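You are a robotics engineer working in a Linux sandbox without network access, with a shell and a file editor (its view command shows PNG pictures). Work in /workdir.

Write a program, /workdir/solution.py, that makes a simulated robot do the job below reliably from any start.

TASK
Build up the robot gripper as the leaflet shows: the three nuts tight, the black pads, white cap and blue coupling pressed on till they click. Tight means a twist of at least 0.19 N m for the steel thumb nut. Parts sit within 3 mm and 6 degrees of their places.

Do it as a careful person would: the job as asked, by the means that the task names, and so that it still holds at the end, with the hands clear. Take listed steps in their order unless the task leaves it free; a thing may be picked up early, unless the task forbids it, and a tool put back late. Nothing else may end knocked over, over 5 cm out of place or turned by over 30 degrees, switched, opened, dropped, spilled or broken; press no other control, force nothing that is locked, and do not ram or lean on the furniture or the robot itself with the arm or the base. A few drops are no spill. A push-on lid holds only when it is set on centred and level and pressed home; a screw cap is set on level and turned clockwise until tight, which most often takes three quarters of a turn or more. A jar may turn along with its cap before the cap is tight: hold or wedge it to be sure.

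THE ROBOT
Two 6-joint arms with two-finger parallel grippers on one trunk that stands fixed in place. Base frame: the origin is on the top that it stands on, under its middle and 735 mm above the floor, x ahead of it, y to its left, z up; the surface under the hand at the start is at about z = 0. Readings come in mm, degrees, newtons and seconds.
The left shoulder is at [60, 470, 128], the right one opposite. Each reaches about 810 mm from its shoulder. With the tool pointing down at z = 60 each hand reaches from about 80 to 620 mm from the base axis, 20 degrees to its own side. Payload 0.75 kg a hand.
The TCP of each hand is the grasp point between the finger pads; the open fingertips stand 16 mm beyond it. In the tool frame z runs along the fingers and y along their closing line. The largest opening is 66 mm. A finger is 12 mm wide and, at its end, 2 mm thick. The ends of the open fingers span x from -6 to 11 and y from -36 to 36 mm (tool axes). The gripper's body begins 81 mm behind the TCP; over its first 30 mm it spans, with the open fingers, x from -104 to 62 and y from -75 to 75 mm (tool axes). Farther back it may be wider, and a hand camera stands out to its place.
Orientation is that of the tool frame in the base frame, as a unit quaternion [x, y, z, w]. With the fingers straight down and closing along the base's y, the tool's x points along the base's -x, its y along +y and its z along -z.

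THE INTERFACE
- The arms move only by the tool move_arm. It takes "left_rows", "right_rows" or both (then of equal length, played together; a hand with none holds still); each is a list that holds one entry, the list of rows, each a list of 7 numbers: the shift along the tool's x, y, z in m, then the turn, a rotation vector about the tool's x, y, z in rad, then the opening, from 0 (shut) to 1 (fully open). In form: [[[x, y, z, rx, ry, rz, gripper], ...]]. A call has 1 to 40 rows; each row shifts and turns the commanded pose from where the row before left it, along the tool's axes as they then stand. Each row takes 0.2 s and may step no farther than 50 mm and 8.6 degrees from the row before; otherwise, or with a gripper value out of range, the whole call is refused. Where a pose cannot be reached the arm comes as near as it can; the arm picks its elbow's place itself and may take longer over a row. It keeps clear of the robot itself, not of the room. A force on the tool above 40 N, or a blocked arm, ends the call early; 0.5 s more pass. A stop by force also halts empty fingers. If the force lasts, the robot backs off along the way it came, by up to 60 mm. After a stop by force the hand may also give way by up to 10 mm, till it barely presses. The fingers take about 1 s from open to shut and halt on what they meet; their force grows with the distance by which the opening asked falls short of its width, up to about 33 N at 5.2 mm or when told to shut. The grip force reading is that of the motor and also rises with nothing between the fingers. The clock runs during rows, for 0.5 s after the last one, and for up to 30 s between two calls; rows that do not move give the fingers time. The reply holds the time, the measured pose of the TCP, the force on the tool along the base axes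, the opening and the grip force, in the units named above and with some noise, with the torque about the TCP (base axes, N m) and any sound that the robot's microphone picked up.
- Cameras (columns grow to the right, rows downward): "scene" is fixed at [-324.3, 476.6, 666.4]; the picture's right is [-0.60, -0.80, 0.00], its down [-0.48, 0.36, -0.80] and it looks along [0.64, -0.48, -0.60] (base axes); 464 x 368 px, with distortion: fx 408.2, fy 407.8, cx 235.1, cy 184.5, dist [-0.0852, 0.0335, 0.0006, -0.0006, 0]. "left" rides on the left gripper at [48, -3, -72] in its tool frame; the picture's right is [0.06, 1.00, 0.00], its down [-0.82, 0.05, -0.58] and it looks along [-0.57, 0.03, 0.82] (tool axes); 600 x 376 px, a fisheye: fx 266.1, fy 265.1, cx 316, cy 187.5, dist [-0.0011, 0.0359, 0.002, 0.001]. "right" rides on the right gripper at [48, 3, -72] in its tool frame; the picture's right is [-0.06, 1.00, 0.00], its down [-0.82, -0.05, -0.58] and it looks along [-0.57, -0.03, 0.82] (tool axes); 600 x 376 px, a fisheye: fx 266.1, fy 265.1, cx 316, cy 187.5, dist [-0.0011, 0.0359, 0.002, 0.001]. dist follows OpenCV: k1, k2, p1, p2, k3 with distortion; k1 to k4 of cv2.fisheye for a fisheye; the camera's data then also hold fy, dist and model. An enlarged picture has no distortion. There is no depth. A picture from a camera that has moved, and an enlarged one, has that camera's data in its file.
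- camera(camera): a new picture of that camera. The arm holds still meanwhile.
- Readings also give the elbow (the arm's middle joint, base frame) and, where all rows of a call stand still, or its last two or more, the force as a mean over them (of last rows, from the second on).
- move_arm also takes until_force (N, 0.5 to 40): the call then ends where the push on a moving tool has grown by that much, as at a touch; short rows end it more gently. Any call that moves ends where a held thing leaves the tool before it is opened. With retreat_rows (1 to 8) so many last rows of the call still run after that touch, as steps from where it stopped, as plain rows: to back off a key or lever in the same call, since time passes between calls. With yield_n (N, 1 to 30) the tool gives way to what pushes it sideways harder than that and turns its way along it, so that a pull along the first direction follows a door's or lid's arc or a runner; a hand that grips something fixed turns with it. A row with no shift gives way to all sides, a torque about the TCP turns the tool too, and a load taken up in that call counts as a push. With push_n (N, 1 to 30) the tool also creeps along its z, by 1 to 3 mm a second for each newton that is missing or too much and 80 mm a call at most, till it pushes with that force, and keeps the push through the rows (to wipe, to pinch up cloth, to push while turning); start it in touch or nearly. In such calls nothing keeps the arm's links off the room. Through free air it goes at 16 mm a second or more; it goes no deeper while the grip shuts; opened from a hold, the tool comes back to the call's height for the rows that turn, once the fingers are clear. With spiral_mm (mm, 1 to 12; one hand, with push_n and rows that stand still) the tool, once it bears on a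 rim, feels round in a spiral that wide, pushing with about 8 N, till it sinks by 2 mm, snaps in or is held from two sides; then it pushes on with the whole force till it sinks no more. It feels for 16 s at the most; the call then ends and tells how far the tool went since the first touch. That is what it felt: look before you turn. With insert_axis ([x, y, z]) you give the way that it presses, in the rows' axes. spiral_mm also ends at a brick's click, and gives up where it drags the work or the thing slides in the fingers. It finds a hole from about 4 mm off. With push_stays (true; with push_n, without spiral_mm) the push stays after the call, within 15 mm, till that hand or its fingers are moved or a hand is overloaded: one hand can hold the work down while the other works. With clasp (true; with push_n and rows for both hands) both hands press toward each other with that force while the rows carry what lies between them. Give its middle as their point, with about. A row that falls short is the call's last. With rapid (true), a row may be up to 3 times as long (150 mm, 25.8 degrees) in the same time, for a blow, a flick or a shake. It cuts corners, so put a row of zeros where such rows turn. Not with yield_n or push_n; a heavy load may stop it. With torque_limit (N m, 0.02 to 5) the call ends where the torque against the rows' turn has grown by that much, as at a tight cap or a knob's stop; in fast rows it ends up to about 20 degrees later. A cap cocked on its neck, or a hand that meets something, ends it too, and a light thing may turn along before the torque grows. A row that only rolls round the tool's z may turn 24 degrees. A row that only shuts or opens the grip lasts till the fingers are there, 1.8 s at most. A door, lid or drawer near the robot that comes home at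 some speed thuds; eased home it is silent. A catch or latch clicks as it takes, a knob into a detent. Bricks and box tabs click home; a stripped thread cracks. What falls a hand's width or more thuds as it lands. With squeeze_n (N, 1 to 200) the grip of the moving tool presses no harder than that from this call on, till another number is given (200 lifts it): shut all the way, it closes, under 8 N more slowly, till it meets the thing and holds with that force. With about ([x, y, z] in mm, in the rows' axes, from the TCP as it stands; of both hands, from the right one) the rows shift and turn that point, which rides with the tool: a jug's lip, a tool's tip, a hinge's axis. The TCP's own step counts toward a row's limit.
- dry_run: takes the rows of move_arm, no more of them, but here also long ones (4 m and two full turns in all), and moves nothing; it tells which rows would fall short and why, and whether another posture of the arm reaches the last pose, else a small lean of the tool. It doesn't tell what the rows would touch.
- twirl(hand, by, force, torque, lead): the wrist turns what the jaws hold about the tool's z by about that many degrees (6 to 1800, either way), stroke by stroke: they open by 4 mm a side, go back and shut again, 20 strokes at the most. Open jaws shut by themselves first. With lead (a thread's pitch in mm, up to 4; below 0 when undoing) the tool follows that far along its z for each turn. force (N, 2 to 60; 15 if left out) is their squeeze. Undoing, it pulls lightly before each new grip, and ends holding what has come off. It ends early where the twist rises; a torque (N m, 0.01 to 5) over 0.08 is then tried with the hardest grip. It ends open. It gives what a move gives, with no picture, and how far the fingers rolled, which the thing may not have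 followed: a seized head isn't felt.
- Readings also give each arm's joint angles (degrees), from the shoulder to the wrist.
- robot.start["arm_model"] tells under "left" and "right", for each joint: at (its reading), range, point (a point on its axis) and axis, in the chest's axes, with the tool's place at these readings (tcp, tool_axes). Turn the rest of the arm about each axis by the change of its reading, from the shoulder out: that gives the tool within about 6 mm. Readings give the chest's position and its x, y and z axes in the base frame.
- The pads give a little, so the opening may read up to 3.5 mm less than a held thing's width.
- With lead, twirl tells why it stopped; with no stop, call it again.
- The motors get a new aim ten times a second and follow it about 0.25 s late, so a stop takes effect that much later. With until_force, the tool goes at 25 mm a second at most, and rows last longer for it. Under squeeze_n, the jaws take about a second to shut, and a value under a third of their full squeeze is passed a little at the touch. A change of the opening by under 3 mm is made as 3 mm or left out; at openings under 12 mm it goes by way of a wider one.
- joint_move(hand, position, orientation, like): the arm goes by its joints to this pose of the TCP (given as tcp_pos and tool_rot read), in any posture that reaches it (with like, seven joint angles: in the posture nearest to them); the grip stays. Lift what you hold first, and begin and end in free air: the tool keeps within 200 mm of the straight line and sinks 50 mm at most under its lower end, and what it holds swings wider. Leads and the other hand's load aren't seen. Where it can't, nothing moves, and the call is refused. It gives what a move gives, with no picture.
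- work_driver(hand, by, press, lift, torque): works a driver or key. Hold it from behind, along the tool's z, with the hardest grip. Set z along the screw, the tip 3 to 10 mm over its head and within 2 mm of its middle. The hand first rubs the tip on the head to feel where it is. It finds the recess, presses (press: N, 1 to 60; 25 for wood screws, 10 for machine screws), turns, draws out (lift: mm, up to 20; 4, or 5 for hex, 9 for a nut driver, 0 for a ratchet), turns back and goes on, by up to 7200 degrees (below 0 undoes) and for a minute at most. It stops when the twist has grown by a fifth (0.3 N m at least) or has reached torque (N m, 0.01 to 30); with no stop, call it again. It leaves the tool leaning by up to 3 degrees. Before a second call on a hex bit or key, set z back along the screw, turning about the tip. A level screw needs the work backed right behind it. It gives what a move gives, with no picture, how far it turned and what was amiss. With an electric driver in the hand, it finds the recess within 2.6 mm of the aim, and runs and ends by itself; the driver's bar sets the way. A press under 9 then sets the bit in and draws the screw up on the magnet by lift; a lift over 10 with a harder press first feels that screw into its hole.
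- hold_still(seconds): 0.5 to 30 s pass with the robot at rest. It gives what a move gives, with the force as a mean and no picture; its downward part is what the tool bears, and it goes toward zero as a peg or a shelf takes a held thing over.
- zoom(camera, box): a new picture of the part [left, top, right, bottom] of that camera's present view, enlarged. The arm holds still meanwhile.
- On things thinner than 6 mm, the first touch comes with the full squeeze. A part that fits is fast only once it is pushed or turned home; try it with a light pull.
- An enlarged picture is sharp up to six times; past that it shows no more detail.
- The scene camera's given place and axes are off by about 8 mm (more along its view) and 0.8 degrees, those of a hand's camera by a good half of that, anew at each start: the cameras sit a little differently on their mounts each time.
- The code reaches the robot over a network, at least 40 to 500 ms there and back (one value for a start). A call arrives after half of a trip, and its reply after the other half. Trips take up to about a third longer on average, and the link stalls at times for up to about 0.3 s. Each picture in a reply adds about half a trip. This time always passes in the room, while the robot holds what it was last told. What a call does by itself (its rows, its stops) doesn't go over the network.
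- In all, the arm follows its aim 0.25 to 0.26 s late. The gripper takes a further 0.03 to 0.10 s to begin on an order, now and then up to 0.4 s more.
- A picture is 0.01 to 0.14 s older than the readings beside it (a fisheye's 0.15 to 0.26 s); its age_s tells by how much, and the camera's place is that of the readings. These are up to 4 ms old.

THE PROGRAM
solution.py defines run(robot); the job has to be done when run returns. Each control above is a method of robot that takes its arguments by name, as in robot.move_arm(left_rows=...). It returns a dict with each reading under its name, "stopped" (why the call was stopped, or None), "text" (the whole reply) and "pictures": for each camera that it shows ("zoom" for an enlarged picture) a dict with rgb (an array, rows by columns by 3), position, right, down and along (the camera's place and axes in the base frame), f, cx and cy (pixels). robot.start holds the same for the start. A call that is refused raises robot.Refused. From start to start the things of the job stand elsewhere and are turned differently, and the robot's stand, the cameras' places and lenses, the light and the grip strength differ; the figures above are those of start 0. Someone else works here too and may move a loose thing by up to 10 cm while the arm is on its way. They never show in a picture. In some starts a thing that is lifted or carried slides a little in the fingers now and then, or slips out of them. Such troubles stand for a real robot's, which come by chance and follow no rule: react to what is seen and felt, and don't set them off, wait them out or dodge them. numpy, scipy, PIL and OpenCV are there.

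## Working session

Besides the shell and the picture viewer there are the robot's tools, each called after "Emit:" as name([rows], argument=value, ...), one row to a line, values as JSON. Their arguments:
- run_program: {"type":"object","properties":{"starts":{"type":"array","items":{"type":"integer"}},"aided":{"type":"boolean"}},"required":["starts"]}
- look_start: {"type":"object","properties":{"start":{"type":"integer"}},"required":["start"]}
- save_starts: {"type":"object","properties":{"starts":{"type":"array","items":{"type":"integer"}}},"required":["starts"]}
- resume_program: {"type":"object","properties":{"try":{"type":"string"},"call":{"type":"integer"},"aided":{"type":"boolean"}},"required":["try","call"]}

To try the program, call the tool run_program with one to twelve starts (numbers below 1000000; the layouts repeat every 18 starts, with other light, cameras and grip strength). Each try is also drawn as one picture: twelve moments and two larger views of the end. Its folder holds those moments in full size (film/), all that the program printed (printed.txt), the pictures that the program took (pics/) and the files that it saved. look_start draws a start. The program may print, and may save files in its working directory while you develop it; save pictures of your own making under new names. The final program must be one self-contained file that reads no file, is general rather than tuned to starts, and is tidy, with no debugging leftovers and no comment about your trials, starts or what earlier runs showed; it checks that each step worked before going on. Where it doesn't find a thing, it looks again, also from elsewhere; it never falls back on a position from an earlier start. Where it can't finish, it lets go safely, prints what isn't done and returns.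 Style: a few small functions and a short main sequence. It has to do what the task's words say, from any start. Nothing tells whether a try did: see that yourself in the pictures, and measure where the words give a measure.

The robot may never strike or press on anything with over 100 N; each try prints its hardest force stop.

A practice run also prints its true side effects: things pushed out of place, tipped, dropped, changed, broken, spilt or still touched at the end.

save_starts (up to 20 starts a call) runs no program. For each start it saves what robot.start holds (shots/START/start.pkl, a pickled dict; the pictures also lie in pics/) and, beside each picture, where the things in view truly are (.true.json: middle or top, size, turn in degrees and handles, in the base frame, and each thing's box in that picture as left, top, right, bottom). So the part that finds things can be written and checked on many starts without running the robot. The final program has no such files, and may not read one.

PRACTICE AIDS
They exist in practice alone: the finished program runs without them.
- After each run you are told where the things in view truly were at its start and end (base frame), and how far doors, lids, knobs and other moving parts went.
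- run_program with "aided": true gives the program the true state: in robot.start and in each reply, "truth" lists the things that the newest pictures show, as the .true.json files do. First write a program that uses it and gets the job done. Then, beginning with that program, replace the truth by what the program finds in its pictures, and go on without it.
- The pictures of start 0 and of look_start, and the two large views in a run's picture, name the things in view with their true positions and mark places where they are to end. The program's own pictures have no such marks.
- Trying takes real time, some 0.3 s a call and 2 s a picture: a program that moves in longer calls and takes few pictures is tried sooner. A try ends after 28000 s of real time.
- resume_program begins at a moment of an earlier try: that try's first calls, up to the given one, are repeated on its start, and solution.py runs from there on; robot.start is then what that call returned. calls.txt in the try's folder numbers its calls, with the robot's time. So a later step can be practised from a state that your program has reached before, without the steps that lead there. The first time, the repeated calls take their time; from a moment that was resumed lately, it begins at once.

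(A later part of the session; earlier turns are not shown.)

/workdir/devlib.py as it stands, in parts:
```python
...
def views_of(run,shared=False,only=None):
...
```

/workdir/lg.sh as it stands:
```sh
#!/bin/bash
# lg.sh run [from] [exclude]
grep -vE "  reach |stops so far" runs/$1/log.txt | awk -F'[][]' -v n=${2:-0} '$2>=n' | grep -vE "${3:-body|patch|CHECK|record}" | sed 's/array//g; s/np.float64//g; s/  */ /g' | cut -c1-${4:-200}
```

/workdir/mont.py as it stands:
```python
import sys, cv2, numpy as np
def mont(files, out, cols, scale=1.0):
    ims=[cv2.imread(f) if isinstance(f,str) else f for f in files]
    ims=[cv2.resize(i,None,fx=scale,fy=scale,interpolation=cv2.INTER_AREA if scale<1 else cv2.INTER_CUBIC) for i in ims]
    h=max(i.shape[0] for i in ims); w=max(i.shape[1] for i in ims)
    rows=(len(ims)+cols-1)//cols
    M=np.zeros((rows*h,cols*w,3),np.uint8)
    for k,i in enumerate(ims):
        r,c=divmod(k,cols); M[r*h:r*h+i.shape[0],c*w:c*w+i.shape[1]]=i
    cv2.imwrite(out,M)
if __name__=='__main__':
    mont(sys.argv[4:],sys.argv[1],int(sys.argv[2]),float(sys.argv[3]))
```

View /workdir/v/a.png

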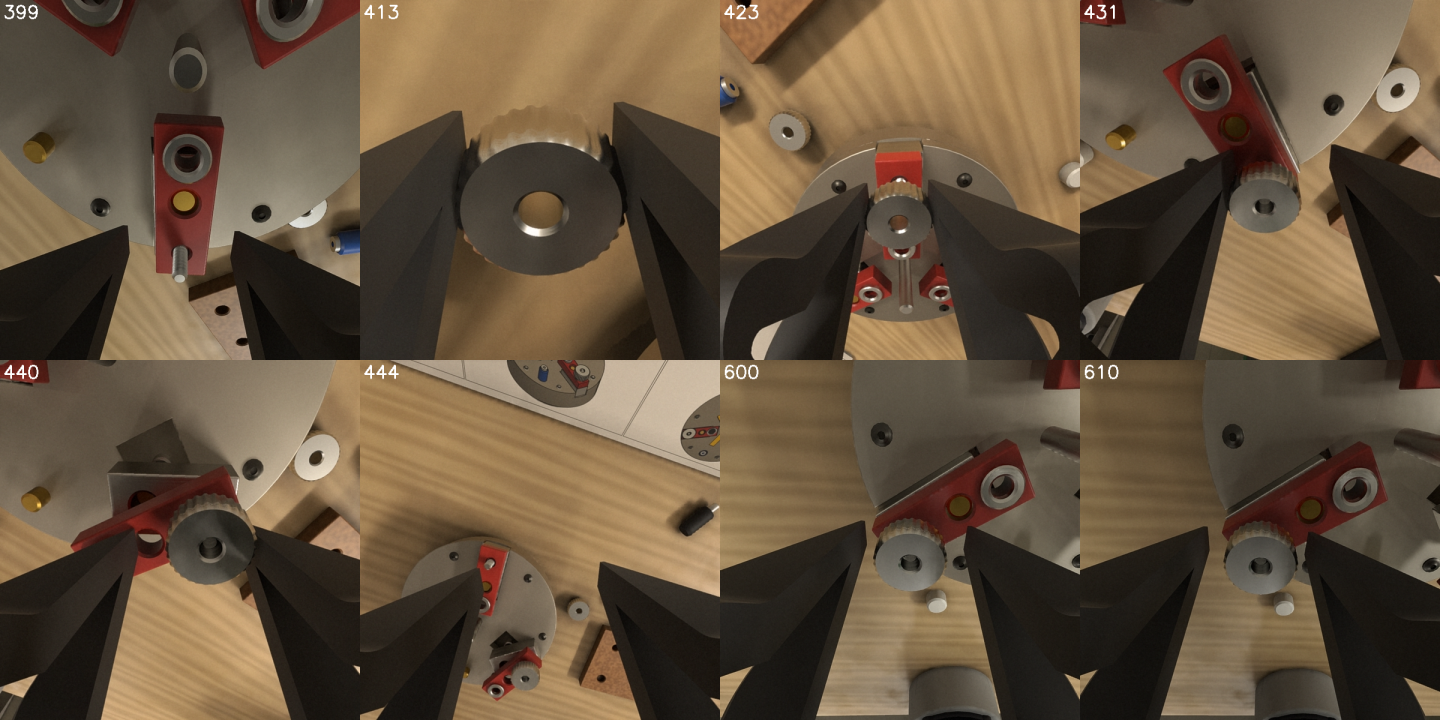

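```bash
cd /workdir; ./lg.sh 026_start11 837 'patch|CHECK|  body|held' 120 | head -24; awk -F'[][]' '$2>=912 && $2<=931' runs/026_start11/log.txt | grep -v 'stops so' | cut -c1-120;  ./lg.sh 026_start11 135 'CHECK|  body|held|lower|record' 140 | awk -F'[][]' '$2<=421' | head -70; python3 - <<'EOF'
from devlib import *
V=views_of('026_start11',only={324,328,334,338,400,404,911,925,924,923,930,833,1064})+views_of('026_start1',only={862,866,1096})
ims=[]
for v in V:
    im=v.rgb[:,:,::-1].copy(); cv2.putText(im,str(v.n),(5,30),0,1,(255,255,255),2); ims.append(im)
mont(ims,'v/a.png',4,0.6)
EOF
```

```text
[837] == thumb nut thumb nut 2 right 2 [ 453.22 -405.07 7.95]
[839] seen 0.8 [ 453.85 -407.23 7.05] right cost 2 g0 w26 take 0 tilt 0 open 12 put 2 tilt 0 open 12
[843] closer 0.74 [-0.3 -0.5 0.84 -0.11 0.09 0. ] z -1.3
[847] shut 24.2 of 26 33.2 off [0.84 0.82 0.09]
[853] off [-2.67 -6.22 13.6 -1.77 0.55 -0.75]
[861] off [-0.12 -0.87 1.51 -0.07 0.45 -0.11]
[867] off [-0.8 -0.59 2.61 0.25 -0.05 0.01]
[873] off [ 0.01 0.07 3.81 -0.24 -0.25 0.08]
[874] lower 13.0 [-0.14 0.61 10.82 0.09 0.19] [-3.2, -7.8, -1.5] 0
[875] lower 9.0 [ 0.32 -0.32 7.81 0.33 0.03] [-1.1, -2.5, 2.0] 0
[876] lower 5.0 [ 0.4 0.04 7.09 0.21 -0.24] [-0.4, -3.4, 8.4] 0
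[877] lower 3.0 [ 0.46 -0.12 7.09 0.17 -0.32] [0.7, 0.8, 14.1] 0
[881] inspect [ 0.32 -0.23 5.46 0.23 0.06 -0. ] 0.78
[892] inspect [-0.23 -0.1 5.22 -0.19 -0.23 -0. ] 0.8
[899] inspect [ 0.01 -0.06 4.47 -0.35 -0.17 0. ] 0.8
[906] inspect [-0.11 -0.08 4.1 -0.48 -0.17 -0. ] 0.79
[917] inspect [ 0.36 -0.34 1.94 0.23 -0.13 -0. ] 0.8
[924] inspect [-0.67 -0.56 -3.85 0.22 -0.26 -0. ] 0.55
[926] STOP move_arm stopped in row 3 (right hand): the force on the tool passed its limit at 40 N (the readings are from
[926] MISHAP stopped in row 3 (right hand): the force on the tool passed its limit at 40 N (the readings are from after 
[1028] == thumb nut None right 220 [ 263.72 -125.82 12.81]
[1030] MISHAP the part is not where it was
[1034] == thumb nut None right 213 [ 264.31 -125.06 13.07]
[1036] MISHAP the part is not where it was
[917]     body [-0.2  -0.75 -0.61  0.04 -0.21  0.18] 0.81
[917]     inspect [ 0.36 -0.34  1.94  0.23 -0.13 -0.  ] 0.8
[924]     body [ 0.1  -0.29 -0.69 -0.06 -0.11 -0.19] 0.55
[924]     inspect [-0.67 -0.56 -3.85  0.22 -0.26 -0.  ] 0.55
[925]       reach [-21.86  -3.45  -2.78] 3.07
[926] STOP move_arm stopped in row 3 (right hand): the force on the tool passed its limit at 40 N (the readings are from
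[926] MISHAP stopped in row 3 (right hand): the force on the tool passed its limit at 40 N (the readings are from after 
[930]    patch 930 [ 361. -239.] 583 blue coupling 0.58 0.54 (np.float64(0.71), 0.86, 0.94)
[135] inspect [-0.08 0.11 -1.27 -0.62 -0.01 0.18] 0.79
[135] == base jaw base jaw 3 left 47 [270.95 133.91 24.26]
[137] patch 137 [327. 180.] 2163 red finger 0.88 0.95 ((0.8), 0.58, 1.0)
[137] patch 137 [270. 133.] 1548 base jaw 0.71 1.0 ((0.94), 1.26, 1.0)
[137] seen 0.71 [270.69 131.99 23.74] left cost 47 g27 w24 take 2 tilt 0 open 12 put 17 tilt 0 open 12
[140] closer 0.81 [ 0.65 -1.16 1.29 -0.1 0.31 1.58] z -1.3
[147] shut 23.5 of 24 33.1 off [-0.62 0. 0.38]
[153] off [-2. -0.16 2.57 -0.77 0.18 0.35]
[161] off [-1.14 1.15 3.39 0.14 0.29 -0.06]
[168] off [ 0.44 0.81 4.59 0.24 -0.45 -0.09]
[175] off [ 1.07 -0.87 2.8 -0.28 0.13 -0.04]
[182] off [-0.77 1.43 6.55 0.16 0.02 -0.05]
[194] inspect [-0.38 -0.25 -1.22 -0.52 -0.77 0.2 ] 0.84
[194] == brass dowel brass dowel 2 left 22 [ 70.25 -64.29 10.62]
[196] patch 196 [ 68. -62.] 112 brass dowel 0.67 1.0 ((0.96), 0.99, 1.0)
[196] patch 196 [ 93. -168.] 363 white cap 0.77 0.82 ((0.89), 1.65, 1.0)
[196] seen 0.67 [ 68.54 -61.89 9.57] left cost 22 g14 w10 take 0 tilt 0 open 12 put 9 tilt 0 open 12
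[199] closer 0.87 [-2.47 0.01 1.45 -0. -0.14 -0. ] z -2.4
[203] shut 8.5 of 10 33.3 off [-0.01 1.69 -0.42]
[209] off [-1.75 -2.4 12.19 -0.11 -0.03 -0.04]
[217] off [ 0.53 1.07 3.06 -0.1 -0.12 0.02]
[220] off [ 0.09 -0.23 3.78 0.13 -0.09 0.08]
[226] inspect [ 0.03 -0.13 -0.69 0.15 -0.06 0. ] 0.75
[226] == brass dowel brass dowel 1 left 60 [266.15 71.13 10.87]
[228] patch 228 [266. 71.] 120 brass dowel 0.65 1.0 ((0.99), 1.28, 1.0)
[228] patch 228 [326. 161.] 752 red finger 0.87 0.54 ((0.69), 0.52, 1.0)
[228] seen 0.65 [265.52 70.93 10.27] left cost 62 g27 w10 take 19 tilt 16 open 12 put 16 tilt 16 open 8
[231] closer 0.87 [-1.8 0.63 0.4 0.4 -0.19 -0.11] z -0.2
[239] shut 8.5 of 10 32.9 off [ 0.48 -0.6 -0.44]
[246] off [ 0.98 -0.96 11.65 -0.35 -1.02 -0.08]
[251] off [-0.28 -0.13 3.13 0.38 0.32 -0.02]
[253] BLOCKED
[256] off [-3.94 -0.91 2.76 0.18 7.31 -0.1 ]
[264] off [-1. -1. 4.2 0.05 0.24 0.31]
[267] off [ 1.04 0.24 5.02 -0. -0.45 -0.23]
[269] off [-0.57 0.4 0.32 0.14 0.65 0. ]
[275] inspect [-0.46 -0.4 0.25 0.39 -0.15 -0. ] 0.69
[281] patch 281 [351. 436.] 727 brass dowel 0.17 None ((0.65), 0.33, 0.17)
[283] patch 283 [350. 436.] 1194 brass dowel 0.22 None ((0.89), 0.67, 0.35)
[285] patch 285 [351. 518.] 734 brass dowel 0.28 None ((0.6), 0.41, 0.16)
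[285] patch 285 [351. 437.] 888 brass dowel 0.35 None ((1.0), 0.64, 0.33)
[287] patch 287 [352. 515.] 943 brass dowel 0.27 None ((0.87), 0.72, 0.46)
[322] patch 291 [413. -5.] 627 black pad 0.76 1.0 ((0.8), 0.35, 1.0)
[322] patch 291 [429. 194.] 2069 red finger 0.89 1.0 ((0.81), 0.58, 1.0)
[322] patch 291 [344. -88.] 224 thumb nut 0.83 0.28 ((0.47), 2.42, 1.0)
[322] patch 293 [324. 165.] 1691 red finger 0.85 0.62 ((0.65), 0.58, 1.0)
[322] patch 293 [165. 51.] 208 brass dowel 0.52 1.0 ((0.86), 0.9, 1.0)
[322] patch 293 [170. 28.] 170 brass dowel 0.59 0.77 ((0.83), 1.79, 1.0)
[322] patch 293 [122. 63.] 75 brass dowel 0.64 0.5 ((0.61), 0.79, 1.0)
[322] patch 293 [ 266. -128.] 284 spring 0.61 0.72 ((0.93), 0.72, 1.0)
[322] patch 295 [130. 31.] 1424 yellow star 0.89 0.94 ((0.95), 1.51, 1.0)
[322] patch 295 [161. 54.] 131 brass dowel 0.68 0.73 ((0.7), 0.89, 1.0)
[322] patch 297 [187. 312.] 2131 red finger 0.86 0.89 ((0.82), 0.52, 1.0)
[322] patch 297 [317. 201.] 152 red finger 0.52 0.04 ((0.79), 0.31, 1.0)
[322] patch 299 [401. 194.] 309 red finger 0.81 0.14 ((0.78), 0.5, 1.0)
[322] patch 299 [328. 180.] 2084 red finger 0.87 1.0 ((0.8), 0.53, 1.0)
[322] patch 299 [189. 313.] 1968 red finger 0.84 1.0 ((0.79), 0.74, 1.0)
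[322] patch 301 [430. 195.] 1589 red finger 0.87 1.0 ((0.78), 0.6, 1.0)
[322] patch 301 [328. 186.] 1175 red finger 0.9 0.85 ((0.82), 0.58, 1.0)
[322] patch 303 [347. 516.] 1526 brass dowel 0.38 None ((0.96), 0.52, 0.36)
[322] patch 303 [347. 435.] 982 brass dowel 0.25 None ((0.9), 0.86, 0.48)
[322] patch 305 [188. 315.] 2065 red finger 0.87 1.0 ((0.8), 0.55, 1.0)
[322] patch 305 [349. 436.] 759 brass dowel 0.4 None ((0.98), 0.5, 0.37)
[322] patch 308 [ 219. -362.] 700 black pad 0.67 1.0 ((0.81), 0.4, 1.0)
[322] patch 310 [ 455. -407.] 649 thumb nut 0.83 1.0 ((0.83), 1.09, 1.0)
[322] patch 310 [ 226. -353.] 230 black pad 0.81 0.35 ((0.73), 0.38, 1.0)
[322] patch 312 [ 463. -203.] 267 spring 0.81 1.0 ((0.63), 1.08, 1.0)
[322] patch 312 [ 354. -234.] 590 blue coupling 0.63 1.0 ((0.78), 0.88, 1.0)
[322] patch 312 [ 453. -408.] 518 thumb nut 0.89 1.0 ((0.74), 1.4, 1.0)
[322] patch 314 [ 217. -361.] 699 black pad 0.71 1.0 ((0.82), 0.4, 1.0)
```

View /workdir/v/a.png

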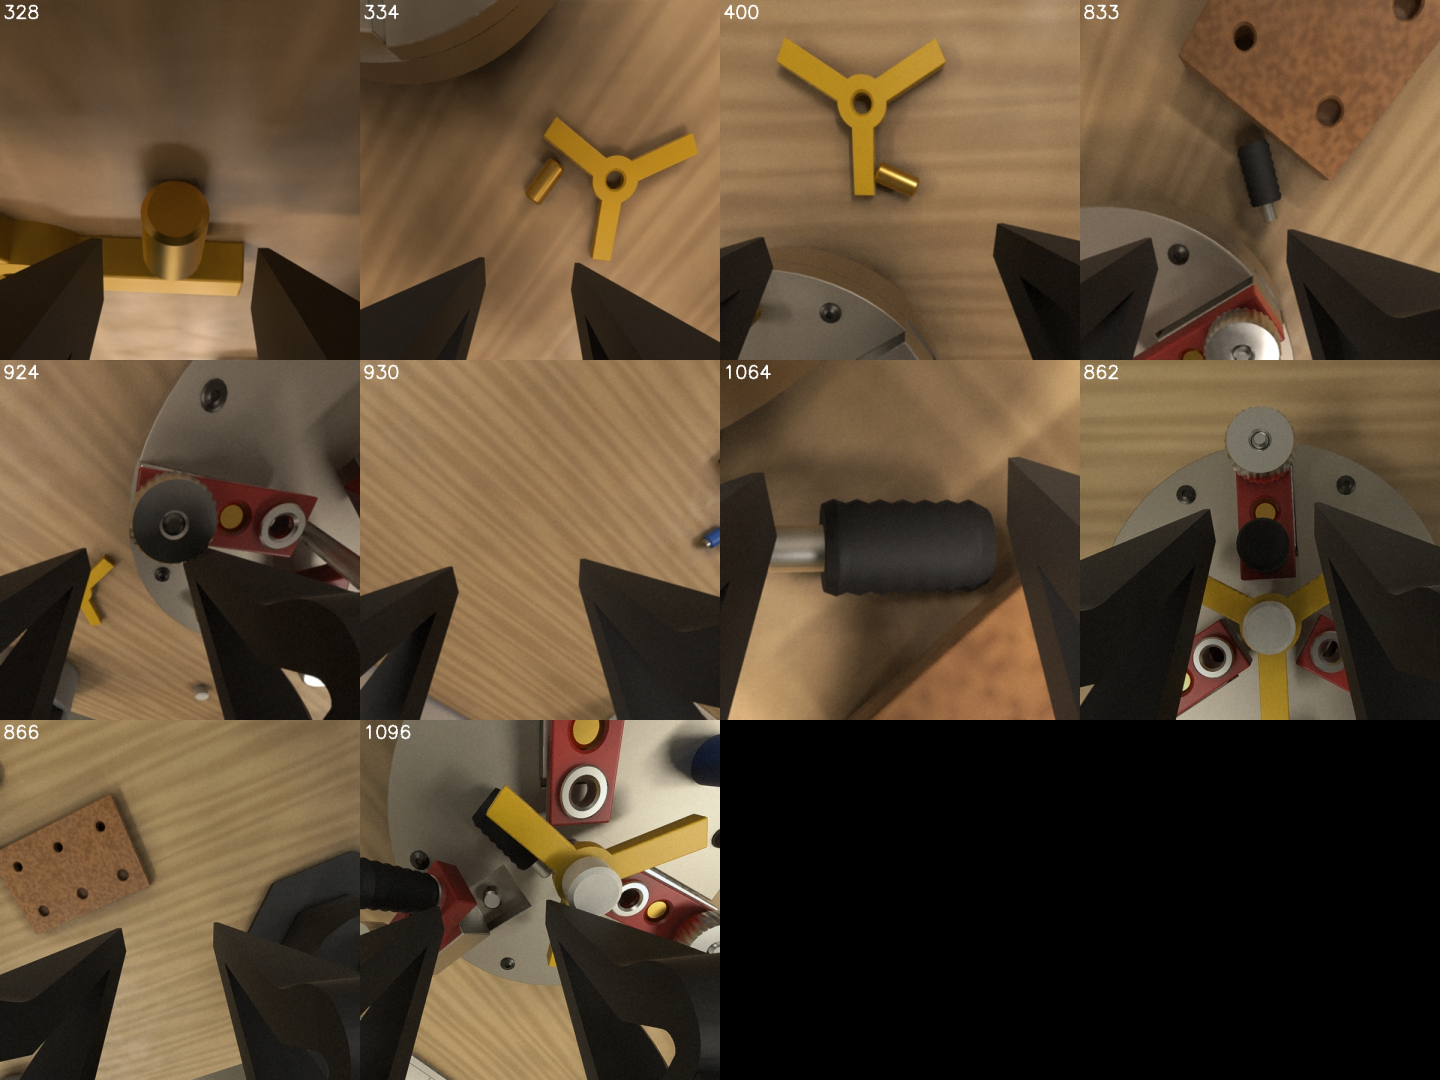

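```bash
cd /workdir && ls && wc -l src/* && cat src/0_head.py src/a_geometry.py src/d_kin.py src/e_parts.py
```

```text
ba0.py
build.py
cal1.pkl
cal2.pkl
cal3.pkl
cal4.pkl
det.sh
dev0.py
devlib.py
devlib_old.py
ed.py
ev.sh
kin.py
lg.sh
log.py
log.txt
mon.sh
mont.py
pics
runs
shots
solution.py
src
src_bak1
src_bak2
start0
t1.py
t10.py
t11.py
t12.py
t13.py
t14.py
t15.py
t16.py
t17.py
t18.py
t19.py
t2.py
t20.py
t21.py
t22.py
t23.py
t24.py
t25.py
t26.py
t27.py
t28.py
t29.py
t3.py
t4.py
t5.py
t6.py
t7.py
t8.py
t9.py
v
x1.py
x2.py
x3.py
x4.py
x5.py
x6.py
   11 src/0_head.py
   70 src/a_geometry.py
   84 src/b_shapes.py
  181 src/c_vision.py
  112 src/d_kin.py
  125 src/e_parts.py
  147 src/f_arm.py
   93 src/g_scene.py
  148 src/h_calib.py
  191 src/i_find.py
  116 src/j_plan.py
  213 src/k_handle.py
   71 src/l_fasten.py
  108 src/m_main.py
 1670 total
import collections
import functools
import itertools

import cv2
import numpy as np
from scipy.optimize import least_squares
from scipy.spatial import ConvexHull
from scipy.spatial.transform import Rotation


# ---------------------------------------------------------------- geometry
# Lengths are in mm and angles in degrees; a pose is a 4 x 4 matrix.

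def unit(v):
    v = np.asarray(v, float)
    return v / (np.linalg.norm(v, axis=-1, keepdims=True) + 1e-12)


def turn(vector):
    pose = np.eye(4)
    pose[:3, :3] = cv2.Rodrigues(np.radians(np.asarray(vector, float)))[0]
    return pose


def rx(angle):
    return turn([angle, 0, 0])


def ry(angle):
    return turn([0, angle, 0])


def rz(angle):
    return turn([0, 0, angle])


def shift(x=0.0, y=0.0, z=0.0):
    pose = np.eye(4)
    pose[:3, 3] = x, y, z
    return pose


def nudge(six):
    """The pose that a shift and a rotation vector make."""
    pose = turn(six[3:])
    pose[:3, 3] = six[:3]
    return pose


def six_of(pose):
    return np.r_[pose[:3, 3], Rotation.from_matrix(pose[:3, :3]).as_rotvec(degrees=True)]


def inv(pose):
    out = np.eye(4)
    out[:3, :3] = pose[:3, :3].T
    out[:3, 3] = -pose[:3, :3].T @ pose[:3, 3]
    return out


def apply(pose, points):
    return np.asarray(points, float) @ pose[:3, :3].T + pose[:3, 3]


def yaw_of(pose):
    return np.degrees(np.arctan2(pose[1, 0], pose[0, 0]))


def wrap(angle, period=360.0):
    return (angle + period / 2) % period - period / 2


def angle_between(a, b):
    return np.degrees(np.arccos(np.clip(unit(a) @ unit(b), -1, 1)))


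def distance(a, b):
    return np.linalg.norm(a[:3, 3] - b[:3, 3])


# ---------------------------------------------------------------- the arms' kinematics

UPPER, UPPER_RISE, FOREARM, HAND = 305.85, 78.77, 300.0, 199.75
LOWEST = np.array([-120, -80, 21, -130, 18, -165])
HIGHEST = np.array([120, 64, 150, 130, 122, 165])
PLAY = np.array([0.15, 0.6, 0.22, 0.15, 0.18, 0.1])  # half of each joint's dead band
SIGN = {"left": -1, "right": 1}
MOUNT = {"left": nudge([47.5, -3.0, -70.7, -28.06, -26.45, 83.65]),
         "right": nudge([47.5, 2.9, -71.7, -26.87, -28.52, 90.24])}


def shoulder(side):
    return np.array([60.0, -470.0 * SIGN[side], 128.0])


def forward(side, q):
    """The pose of the TCP at six joint angles."""
    s = SIGN[side]
    elbow = shift(*shoulder(side)) @ rz(s * q[0]) @ ry(q[1] - UPPER_RISE) @ shift(UPPER)
    wrist = elbow @ ry(q[2] - 90 + UPPER_RISE) @ shift(FOREARM)
    return wrist @ rx(s * q[3]) @ ry(q[4]) @ rx(s * q[5]) @ shift(HAND) @ ry(90)


def inverse(side, pose):
    """The joint angles, elbow up, that bring the TCP to a pose (or nearest, with a straight arm); takes arrays too."""
    s, (x, y, z, place) = SIGN[side], np.moveaxis(pose[..., :3, :], (-1, -2), (0, 1))
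    wrist = ((place - HAND * z).T - shoulder(side)).T
    far = np.clip(np.linalg.norm(wrist, axis=0), 20, UPPER + FOREARM - 1e-6)
    rise, heading = np.arctan2(wrist[2], np.hypot(wrist[0], wrist[1])), np.arctan2(wrist[1], wrist[0])
    above = np.arccos((UPPER ** 2 + far ** 2 - FOREARM ** 2) / (2 * UPPER * far))
    below = np.arccos((FOREARM ** 2 + far ** 2 - UPPER ** 2) / (2 * FOREARM * far))

    def from_forearm(v):
        out, across = np.cos(heading) * v[0] + np.sin(heading) * v[1], np.cos(heading) * v[1] - np.sin(heading) * v[0]
        cos, sin = np.cos(below - rise), np.sin(below - rise)
        return cos * out - sin * v[2], across, sin * out + cos * v[2]

    x, y, z = map(from_forearm, (x, y, z))
    angles = [s * heading, -rise - above, above + below, s * np.arctan2(z[1], -z[2]), np.arccos(np.clip(z[0], -1, 1)),
              s * np.arctan2(y[0], -x[0])]
    return np.degrees(np.stack(angles, -1)) + [0, UPPER_RISE, 90 - UPPER_RISE, 0, 0, 0]


def within_limits(q):
    return ((q > LOWEST) & (q < HIGHEST)).all(-1)


def raised(side, q, height):
    """The posture with the tool that much higher, drawn in toward the shoulder if it has to be."""
    pose = shift(z=height) @ forward(side, q)
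    wrist = pose[:3, 3] - HAND * pose[:3, 2] - shoulder(side)
    out = min(1.0, np.sqrt(max(592 ** 2 - wrist[2] ** 2, 0)) / np.hypot(*wrist[:2]))
    return np.clip(inverse(side, shift(*(wrist[:2] * (out - 1))) @ pose), LOWEST, HIGHEST) if height else q


def sweep(side, postures, pace=30.0):
    """Postures in between the given ones, no more than pace mm or 7 degrees apart."""
    path = []
    for a, b in zip(postures, postures[1:]):
        marks = [forward(side, q) for q in np.linspace(a, b, 9)]
        steps = np.array([six_of(inv(m) @ n) for m, n in zip(marks, marks[1:])]) * 8
        count = np.maximum(np.linalg.norm(steps[:, :3], axis=1) / pace, np.linalg.norm(steps[:, 3:], axis=1) / 7)
        path += list(np.linspace(a, b, int(np.ceil(count.max())) + 1)[1:])
    return path


# ---------------------------------------------------------------- the gripper

TIP_X, TIP_Z, FULL = 3.2, 16.8, 66.0  # the middle of the fingertips' end; the widest opening


def finger_section(back, width):
    """The corners of one finger's cross-section, that far behind its tip."""
    half = 5.4 + 0.265 * back
    return [(TIP_X + x, width / 2 + y, TIP_Z - back) for x in (-half, half) for y in (0.085 * back, 2 + 0.3 * back)]


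@functools.lru_cache(maxsize=None)
def fingers(width):
    """Both fingers, a little oversized, as what they hide."""
    shape = Shape()
    corners = np.array(finger_section(0, width) + finger_section(66, width))
    for side in (-1, 1):
        shape.hull([(c + d) * [1, side, 1] for c in corners for d in itertools.product((-0.5, 0.5), repeat=3)])
    return shape


def fingertips(width):
    """The edges of the fingertips that the hand's camera sees."""
    shape = Shape()
    for side in (-1, 1):
        far, near, rim, root = np.array([(-2.14, width / 2, 16.85), (8.47, width / 2, 16.85),
                                         (8.47, width / 2 + 1.75, 16.85), (-7.93, width / 2 + 1.85, -5.15)]) * [1, side, 1]
        shape.line(root, far).line(far, near).line(near, rim)
    return shape


@functools.lru_cache(maxsize=None)
def skin(width):
    """Points on the gripper's skin, and the room that each of them needs."""
    points = []
    for back in (0, 3, 6, 10, 14, 19, 24, 30, 37, 45, 54, 64, 75):
        a, b, c, d = np.array(finger_section(back, width))
        count = 4 if back < 10 else 5
        points += [p * [1, side, 1] for p in (*np.linspace(a, c, count), *np.linspace(b, d, count)) for side in (-1, 1)]
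    for xs, ys, zs in (((-22, 22), np.linspace(-75, 75, 11), (-72, -111)), ((36, 50, 62), (-12, 0, 12), (-62, -78, -95)),
                       (np.linspace(-104, -30, 6), (-24, 0, 24), (-83, -125)), ((-35, 35), (-35, 35), (-140, -170, -200))):
        points += list(itertools.product(xs, ys, zs))
    points = np.array(points, float)
    return points, 0.6 + 0.03 * (TIP_Z - points[:, 2]) + 0.05 * np.maximum(-40 - points[:, 2], 0)


# ---------------------------------------------------------------- the kit

WOOD, GREY, GOLD, RED, BLUE, CORK, OTHER, HIDDEN = range(8)
TOP = 58.0  # the height of the body's top, in which its frame lies


def body_shape():
    shape = Shape(2.0).drum(79.5, -TOP, -12)
    for slot in map(rz, (0, 120, 240)):
        turned = yaw_of(slot)
        shape.ring(79.7, 0, first=turned + 10, last=turned + 110)
        shape.path([(78.6, 12.73), (27, 12.73), (27, -12.73), (78.6, -12.73)], 0, slot)
        shape.hull(apply(slot, [(x, y, z) for z in (-12, 0) for x, y in [(22, 12.8), (0, 25.5)] + [
            (79.5 * np.cos(a), 79.5 * np.sin(a)) for a in np.radians(np.linspace(9.3, 110.7, 9))]]))
        shape.ring(4, -2.58, *apply(slot, [43, 0, 0])[:2])
        for side in (-32, 32):
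            shape.ring(4.36, 0.89, *apply(slot @ rz(side), [68, 0, 0])[:2])
    shape.drum(26.8, -12, 0).ring(2.95, 44.6).rod(3.99, 0, 43.6)
    return shape.ring(2.98, 11.5, -61.9).rod(3.92, 0, 10.5, -61.9)


def star_shape():
    shape = Shape().drum(11, 0, 8).ring(5.35, 8).ring(5.35, 0)
    for angle in (0, 120, 240):
        for z in (0, 8):
            shape.path([(9.8, 4.9), (40.5, 4.9), (40.5, -4.9), (9.8, -4.9)], z, rz(angle))
            shape.ring(11, z, first=angle + 27, last=angle + 93)
        shape.block((0, 40.5), (-4.9, 4.9), (0, 8), rz(angle))
    return shape


def cork_shape():
    shape = Shape(2.0).box((-45.8, 45.8), (-69.8, 69.8), (0, 15))
    for y in (-48, 0, 48):
        shape.ring(5.5, 15, -26, y).ring(4, 15, 26, y)
    return shape


Grasp = collections.namedtuple("Grasp", "tool width cost")  # tool: the TCP's pose in the part's frame
PINCH = shift(TIP_X, 0, TIP_Z - 4)  # the point between the fingertips, in the tool's frame
ACROSS, ALONG, ENDS = np.eye(4), rz(90), rx(90)  # the fingers close along a part's y, x or z
LEANS = sorted({0, 8, 16, 24, 31, 38, 45, 52, 60, 75} | {90, 105, 120, 135, 150, 165, 180})


class Kind:
    """A sort of part. Its frame lies in the middle of its underside as it is built in."""

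    def __init__(self, name, colour, shape, holds, rests, period=360, flips=False, shade=(0.45, 9.0), fill=0.7,
                 squeeze=200):
        """holds: (point, closing line, width, cost); rests: the ways it can lie; period: of its turning symmetry;
        shade: its brightness over the table's; fill: the least share of it that shows its colour."""
        self.name, self.colour, self.shape, self.shade, self.fill = name, colour, shape, shade, fill
        self.period, self.squeeze = period, squeeze
        self.points = np.vstack(shape.corners)
        self.middle = shift(z=self.points[:, 2].max() / 2)
        self.size = np.linalg.norm(self.points - self.middle[:3, 3], axis=1).max()
        self.rests = [self.laid(rest) for rest in rests]
        self.turns = np.array([rz(angle) for angle in range(0, 360, period)])
        self.alike = np.vstack([self.turns, self.middle @ rx(180) @ inv(self.middle) @ self.turns][:1 + flips])
        self.grasps = [Grasp(shift(*point) @ line @ ry(180 + lean) @ rz(half) @ shift(z=-back) @ inv(PINCH), width,
                             cost + 9 * back)
                       for point, line, width, cost in holds for lean in LEANS + [-a for a in LEANS[1:-1]]
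                       for half in ((0,) if period < 120 and line is ACROSS else (0, 180)) for back in (0, 1.5, 3)]

    def laid(self, rest):
        """Its pose when it lies on the table that way, with its middle over the origin."""
        pose = rest @ inv(self.middle)
        return shift(z=-apply(pose, self.points)[:, 2].min()) @ pose


BODY = body_shape()
UP, LYING, OVER = np.eye(4), ry(90), rx(180)
JAW = Kind("base jaw", GREY,
           Shape().box((-23.9, 23.9), (-11.9, 11.9), (0, 20)).ring(6.1, 20, -10).ring(6.1, 0, -10)
           .rod(2.85, 20, 47.3, 13).ring(2.4, 48, 13),
           [((0, 0, 17), ACROSS, 24, 0), ((0, 0, 10), ACROSS, 24, 3), ((-14, 0, 12), ACROSS, 24, 20),
            ((14, 0, 12), ACROSS, 24, 20), ((0, 0, 10), ALONG, 48, 25)],
           [UP, rx(90), rx(-90), ry(90), ry(-90)], fill=0.3)
DOWEL = Kind("brass dowel", GOLD,
             Shape(0.7).rod(5, 1, 20).ring(4, 21).ring(5, 20).ring(5, 1).ring(4, 0).drum(4, 0, 21),
             [((0, 0, 16.5), ACROSS, 10, 0), ((0, 0, 10.5), ACROSS, 10, 3), ((0, 0, 10.5), ENDS, 21, 30)],
             [UP, LYING], 15, True, fill=0.45)
FINGER = Kind("red finger", RED,
              Shape().box((-30.9, 30.9), (-10.9, 10.9), (0, 12)).ring(4.5, 12, 19).ring(6.2, 12, -4).ring(4.5, 0, 19)
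              .ring(6.2, 0, -4).ring(8, 15, -21).ring(5.1, 15, -21).drum(8, 12, 15, -21),
              [((0, 0, 6), ACROSS, 22, 0), ((-16, 0, 6), ACROSS, 22, 20), ((16, 0, 6), ACROSS, 22, 20),
               ((0, 0, 6), ALONG, 62, 45)],
              [UP, rx(90), rx(-90), OVER @ ry(-2.9)], fill=0.55)
NUT = Kind("thumb nut", GREY,
           Shape().rod(12.8, 1, 14).ring(12, 15).ring(4.15, 15).ring(12, 0).ring(4.15, 0).drum(12, 0, 15),
           [((-2.7, 0, 7), ACROSS, 26, 0), ((0, 0, 7.5), ENDS, 15, 30)], [UP, LYING], 15, True, fill=0.3)
SPRING = Kind("spring", GREY,
              Shape(0.7).rod(7.4, 0, 25.4).ring(7.4, 25.4).ring(6, 25.4).ring(7.4, 0.6),
              [((0, 0, 20), ACROSS, 15, 0), ((0, 0, 13), ACROSS, 15, 5)], [UP, LYING], 15, True, fill=0.15,
              squeeze=18)
STAR = Kind("yellow star", GOLD, star_shape(), [((22, 0, 5), ACROSS, 10, 0), ((32, 0, 5), ACROSS, 10, 20)],
            [UP], 120, True)
COUPLING = Kind("blue coupling", BLUE,
                Shape(0.7).rod(8, 0.5, 20.5).ring(8, 0.5).ring(5.25, 0).ring(8, 20.5).ring(6.5, 22).drum(6.5, 0, 22)
                .rod(5.5, 22, 25).ring(5.5, 25).ring(2.1, 25),
                [((0, 0, 15), ACROSS, 16, 0), ((0, 0, 10), ACROSS, 16, 10), ((0, 0, 20), ACROSS, 16, 40),
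                 ((0, 0, 2), ACROSS, 16, 40), ((0, 0, 12.5), ENDS, 25, 30)],
                [LYING, UP, OVER], 15, fill=0.3)
CAP = Kind("white cap", GREY, Shape(0.7).rod(8.5, 0, 12).ring(8.5, 0).ring(8.5, 12).ring(7, 13.5).drum(7, 0, 13.5),
           [((0, 0, 7), ACROSS, 17, 0), ((0, 0, 7), ENDS, 13.5, 30)], [UP, LYING, OVER], 15, shade=(0.9, 9))
PAD = Kind("black pad", GREY,
           Shape(0.7).rod(4, 1, 10).ring(3, 0).ring(4, 1).ring(7.55, 10).rod(8.15, 11, 37).ring(7, 39).drum(7, 10, 39),
           [((0, 0, 28), ACROSS, 16.5, 0), ((0, 0, 21), ACROSS, 16.5, 10), ((0, 0, 36), ACROSS, 16.5, 40),
            ((0, 0, 12), ACROSS, 16.5, 40), ((0, 0, 19.5), ENDS, 39, 30)],
           [LYING, OVER], 15, shade=(0, 0.6))
KINDS = (JAW, DOWEL, FINGER, NUT, SPRING, STAR, COUPLING, CAP, PAD)
PRESSED = (COUPLING, CAP, PAD)

# The leaflet's steps. pose: in the body's frame; entry: how far above that the part meets its pin or hole;
# rest: how far above it the part is let go, or stops until it is screwed or pressed.
Seat = collections.namedtuple("Seat", "name kind slot pose entry rest")
SEATS = [Seat(kind.name + ("" if slot is None else f" {slot + 1}"), kind, slot, rz(120 * (slot or 0)) @ pose, entry, rest)
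         for kind, slots, pose, entry, rest in (
             (JAW, range(3), shift(53.5, 0, -12), 12, 0), (DOWEL, range(3), shift(43, 0, -2.6), 10.6, 0),
             (FINGER, range(3), shift(47, 0, 8), 28, 0), (NUT, range(3), shift(66, 0, 20), 16, 6.5),
             (SPRING, [None], shift(), 44.6, 8), (STAR, [None], rz(60) @ shift(z=26), 18.6, 0),
             (COUPLING, [None], shift(-61.9), 11.5, 4), (CAP, [None], shift(z=35.2), 9.4, 2),
             (PAD, range(3), shift(26, 0, 13.4), 9.6, 2)) for slot in slots]
```

```bash
cd /workdir && cat src/f_arm.py src/g_scene.py
```

```text
# ---------------------------------------------------------------- an arm

class Mishap(Exception):
    """Something has not gone as planned."""


def upward(tool):
    """The steepest way up that the open fingers can take."""
    return unit([0, 0, 1] - tool[2, 1] * tool[:3, 1])


class Arm:
    """One arm. Its poses are true ones: the readings with the errors that the calibration has found."""

    def __init__(self, robot, side):
        self.robot, self.side, self.lens = robot, side, robot.start["pictures"].get(side)
        self.errors = np.zeros(12)  # of the six joints, then of the camera's mount
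        self.slack = PLAY.copy()  # the side of its dead band on which each joint's command stands
        self.lead = -self.slack  # how far else the commands have to lead the joints
        self.opening, self.clicks = FULL, 0
        self.kind = self.held = None  # the part between the fingers, and its pose in the tool's frame
        self.note(robot.start)
        self.anchor()

    def note(self, reply):
        """Take in a reply; the TCP's place is read more finely than the joints."""
        self.reply, self.width = reply, reply[self.side + "_grip_width"]
        self.clicks += "snap" in reply["text"] or "click" in reply["text"]
        q = np.delete(reply[self.side + "_joint angles"], 2)
        here = forward(self.side, q)[:3, 3]
        rates = np.array([forward(self.side, q + step)[:3, 3] - here for step in np.eye(6) * 0.01]).T / 0.01
        self.read = q + np.linalg.pinv(rates) @ (reply[self.side + "_tcp_pos"] - here)

    @property
    def joints(self):
        return self.read + self.errors[:6]

    @property
    def pose(self):
        return forward(self.side, self.joints)

    @property
    def mount(self):
        return MOUNT[self.side] @ nudge(self.errors[6:])

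    @property
    def aim(self):
        return forward(self.side, self.aimed)

    @property
    def load(self):
        """Points of what the fingers hold, in the tool's frame."""
        return apply(self.held, self.kind.points) if self.kind else PINCH[None, :3, 3]

    def anchor(self):
        """Take the command to stand where the arm does."""
        self.aimed = self.edge = self.joints
        self.command = forward(self.side, self.read + self.lead + self.slack)

    def follow(self, path, **options):
        """Pass through joint postures, leading each joint over its dead band; tells whether the torque limit ended that."""
        rows = []
        for q in path:
            onward = (q - self.edge) * np.sign(self.slack)
            turns = onward < -0.03 - PLAY / 4
            self.slack, self.edge = np.where(turns, -self.slack, self.slack), np.where(turns | (onward > 0), q, self.edge)
            before, self.aimed = self.command, q
            self.command = forward(self.side, q - self.errors[:6] + self.lead + self.slack)
            step = six_of(inv(before) @ self.command)
            pieces = int(max(np.linalg.norm(step[:3]) / 49, np.linalg.norm(step[3:]) / 8.5)) + 1
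            for k in range(1, pieces + 1):
                piece, before = before, self.command if k == pieces else before @ nudge(step / pieces)
                row = six_of(inv(piece) @ before)
                rows.append([*(row[:3] / 1000).tolist(), *np.radians(row[3:]).tolist(), self.opening / FULL])
        for first in range(0, len(rows), 40):
            self.note(self.robot.move_arm(**{self.side + "_rows": [rows[first:first + 40]]}, **options))
            if self.reply["stopped"]:
                self.anchor()
                if "torque grew" in self.reply["stopped"]:
                    return True
                raise Mishap(self.reply["stopped"])
        return False

    def learn(self, share=1.0):
        """In free air: lead the command from now on by that share of what the arm has fallen short."""
        self.lead = self.lead + share * (self.aimed - self.joints)

    def line(self, goal, pace=12.0):
        """Go straight to a pose from the one last aimed at, pace mm a row."""
        start = self.aim
        way = six_of(inv(start) @ goal)
        count = int(max(np.linalg.norm(way[:3]) / pace, np.linalg.norm(way[3:]) / 5)) + 1
        shares = np.r_[np.arange(1, count), count - 0.3, count] / count
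        self.follow([inverse(self.side, start @ nudge(way * share)) for share in shares])

    def rise(self, height, pace=8.0):
        self.line(shift(*height * upward(self.aim)) @ self.aim, pace)

    def push(self, done, give):
        """Aim lower and lower till done() holds, or till the tool trails by that much or pushes hard; tells which."""
        while not done():
            if (self.pose - self.aim)[2, 3] > give or self.reply[self.side + "_force"][2] > 30:
                return False
            self.line(shift(z=-3) @ self.aim, 3)
            say('    push', (self.pose - self.aim)[:3, 3], self.pose[2, 3].round(1), self.reply[self.side + '_force'], self.clicks)  # DEV
        return True

    def ease(self):
        """Take back a push."""
        self.line(shift(z=max((self.pose - self.aim)[2, 3] - 1, 0)) @ self.aim, 4)

    def roll(self, angle, dwell=0, **options):
        """Turn the last joint alone, to that angle, and stay there for some rows."""
        path = np.linspace(self.aimed, np.r_[self.aimed[:5], angle], int(abs(angle - self.aimed[5]) / 8) + 2)
        return self.follow([*path[1:], *[path[-1]] * dwell], **options)

    def reach(self, goal, within=0.6, point=PINCH, tries=6):
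        """Come down on a pose, and again till a point that rides with the tool stands that near its place.

        The tool rights itself a little on the way down, so that every joint ends up on the same side of its dead band."""
        out = unit((goal[:3, 3] - shoulder(self.side)) * [1, 1, 0])
        lean = np.cross(-goal[:3, 2], 1.7 * np.cross([0, 0, 1], out) - 1.4 * out)
        pivot = shift(*(goal @ point)[:3, 3])
        path = [inverse(self.side, shift(*height * upward(goal)) @ pivot @ turn(share * lean) @ inv(pivot) @ goal)
                for height, share in ((14, 0.3), (26, 1), (26, 1), (18, 0.65), (10, 0.3), (4.5, 0.1), (1.2, 0), (0, 0))]
        for attempt in range(tries):
            self.follow((sweep(self.side, [self.aimed, path[1]], 15) if attempt == 0 else path[:2]) + path[2:])
            off = (self.pose @ point - goal @ point)[:3, 3]
            say('      reach', off, round(np.linalg.norm(six_of(inv(goal) @ self.pose)[3:]), 2))  # DEV
            if np.hypot(*off[:2]) < within * (1 + 0.1 * attempt) and abs(off[2]) < 1.2 + within:
                break
            self.learn(1.0 if np.hypot(*off[:2]) > 1.8 else 0.6)

    def grip(self, opening, **options):
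        self.opening = float(np.clip(opening, 0, FULL))
        self.follow([self.aimed], **options)

    def look(self, point, radius):
        """An enlarged view of the ball of that radius round a point."""
        x, y, z = apply(inv(self.pose @ self.mount), point)
        middle = [self.lens["cx"], self.lens["cy"]] + self.lens["f"] * np.arctan2(np.hypot(x, y), z) * unit([x, y])
        half = int(np.clip(self.lens["f"] * np.arctan2(radius, np.linalg.norm([x, y, z])), 50, 150))
        u, v = np.clip(middle, half, np.array(self.lens["rgb"].shape[1::-1]) - half).astype(int).tolist()
        picture = self.robot.zoom(camera=self.side, box=[u - half, v - half, u + half, v + half])["pictures"]["zoom"]
        return View(picture, self)


# ---------------------------------------------------------------- what stands on the table

class Thing:
    def __init__(self, shape, pose, kind=None, loose=False):
        self.shape, self.pose, self.kind, self.loose, self.score = shape, pose, kind, loose, 0.0


class Scene:
    """The things that are known, and the ways of an arm among them."""

    def __init__(self, arms):
        stand = Shape().drum(50, 0, 62).block((-22, 22), (-22, 22), (0, 700), ry(-12))
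        foot = Shape().drum(78, 0, 190).drum(112, 0, 22)
        self.fixtures = [Thing(stand, np.eye(4))] + [Thing(foot, shift(*shoulder(side)[:2])) for side in SIGN]
        self.arms, self.busy, self.body, self.things, self.built = arms, None, None, [], {}

    def gaps(self, points, but=(), most=40.0):
        """Per point: how far it is from the nearest thing, if that is no farther than most."""
        gaps = np.full(len(points), most)
        for thing in self.fixtures + self.things:
            near = np.linalg.norm(points - thing.pose[:3, 3], axis=1) < thing.shape.radius + most
            if thing not in but and near.any():
                gaps[near] = np.minimum(gaps[near], thing.shape.gaps(apply(inv(thing.pose), points[near])))
        return gaps

    def room_for(self, tool, width, but=(), floor=1.0):
        """The least that is left to spare between the gripper and any thing, or floor times that to the table."""
        points, needs = skin(round(width))
        points = apply(tool, points)
        over = floor * (points[:, 2] - needs).min()
        return over if over < 0 else min(over, (self.gaps(points, but) - needs).min())

    def go(self, arm, goal):
        """Take an arm to a posture, with the other one parked out of its way."""
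        for other in self.arms:
            if other is not arm and effort(other.joints, PARKED) > 30:
                self.travel(other, PARKED)
        self.busy = arm
        self.travel(arm, goal)

    def travel(self, arm, goal):
        """Take an arm to a posture, over whatever lies between."""
        ends = [forward(arm.side, q) for q in (arm.joints, goal)]

        def spare(q):
            tool = forward(arm.side, q)
            load = apply(tool, arm.load)
            room = min(self.gaps(load).min(), load[:, 2].min(),
                       *(self.room_for(tool, width) for width in {arm.width, arm.opening or arm.width}))
            return room - min(22, 0.4 * min(distance(tool, end) for end in ends) - 1)

        best = None
        for height in (0, 80, 110, 140, 170, 210, 260, 320):
            via = [raised(arm.side, q, max(height - end[2, 3], 0)) for q, end in zip((arm.joints, goal), ends)]
            stops = [arm.joints, *via, goal]
            worst = min(map(spare, sweep(arm.side, stops, 12) or [goal]))
            if best is None or worst > best[0] + 1:
                best = worst, stops
            if worst >= 0:
                break
        path = sweep(arm.side, best[1]) or [goal]
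        before = path[-2] if len(path) > 1 else arm.joints
        arm.follow([(arm.joints * 2 + path[0]) / 3, *path[:-1], (before + goal * 2) / 3, goal, goal])
        arm.learn(0.7)


PARKED = np.array([5.0, -25, 110, 0, 95, 0])
DOWN = ry(180)  # the tool pointing straight down
SIGHT = 14.0  # the camera sees best along a line this far off the tool's axis


def viewing_pose(arm, point, far, yaw, lean):
    """The tool pose that shows a point from that far, along a line that leans from the vertical."""
    tool = rz(yaw) @ ry(lean + SIGHT) @ DOWN
    sight = apply(tool @ ry(-SIGHT), [0, 0, far])
    return shift(*(point - sight - apply(tool, arm.mount[:3, 3]))) @ tool


def effort(a, b):
    return np.abs((a - b) * [2, 1, 1, 0.5, 0.5, 0.25]).sum()


def vantage(scene, arm, point, far, leans=(0, -15, 15, -30, 30), yaws=range(0, 360, 20)):
    """The cost and the posture of the handiest view of a point, or None."""
    options = []
    for yaw, lean in itertools.product(yaws, leans):
        q = inverse(arm.side, viewing_pose(arm, point, far, yaw, lean))
        if within_limits(q):
            options.append((effort(q, arm.joints) + 8 * abs(lean) + abs(q[3]), q))
    options.sort(key=lambda option: option[0])
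    return next((o for o in options if scene.room_for(forward(arm.side, o[1]), FULL) > 18), None)
```

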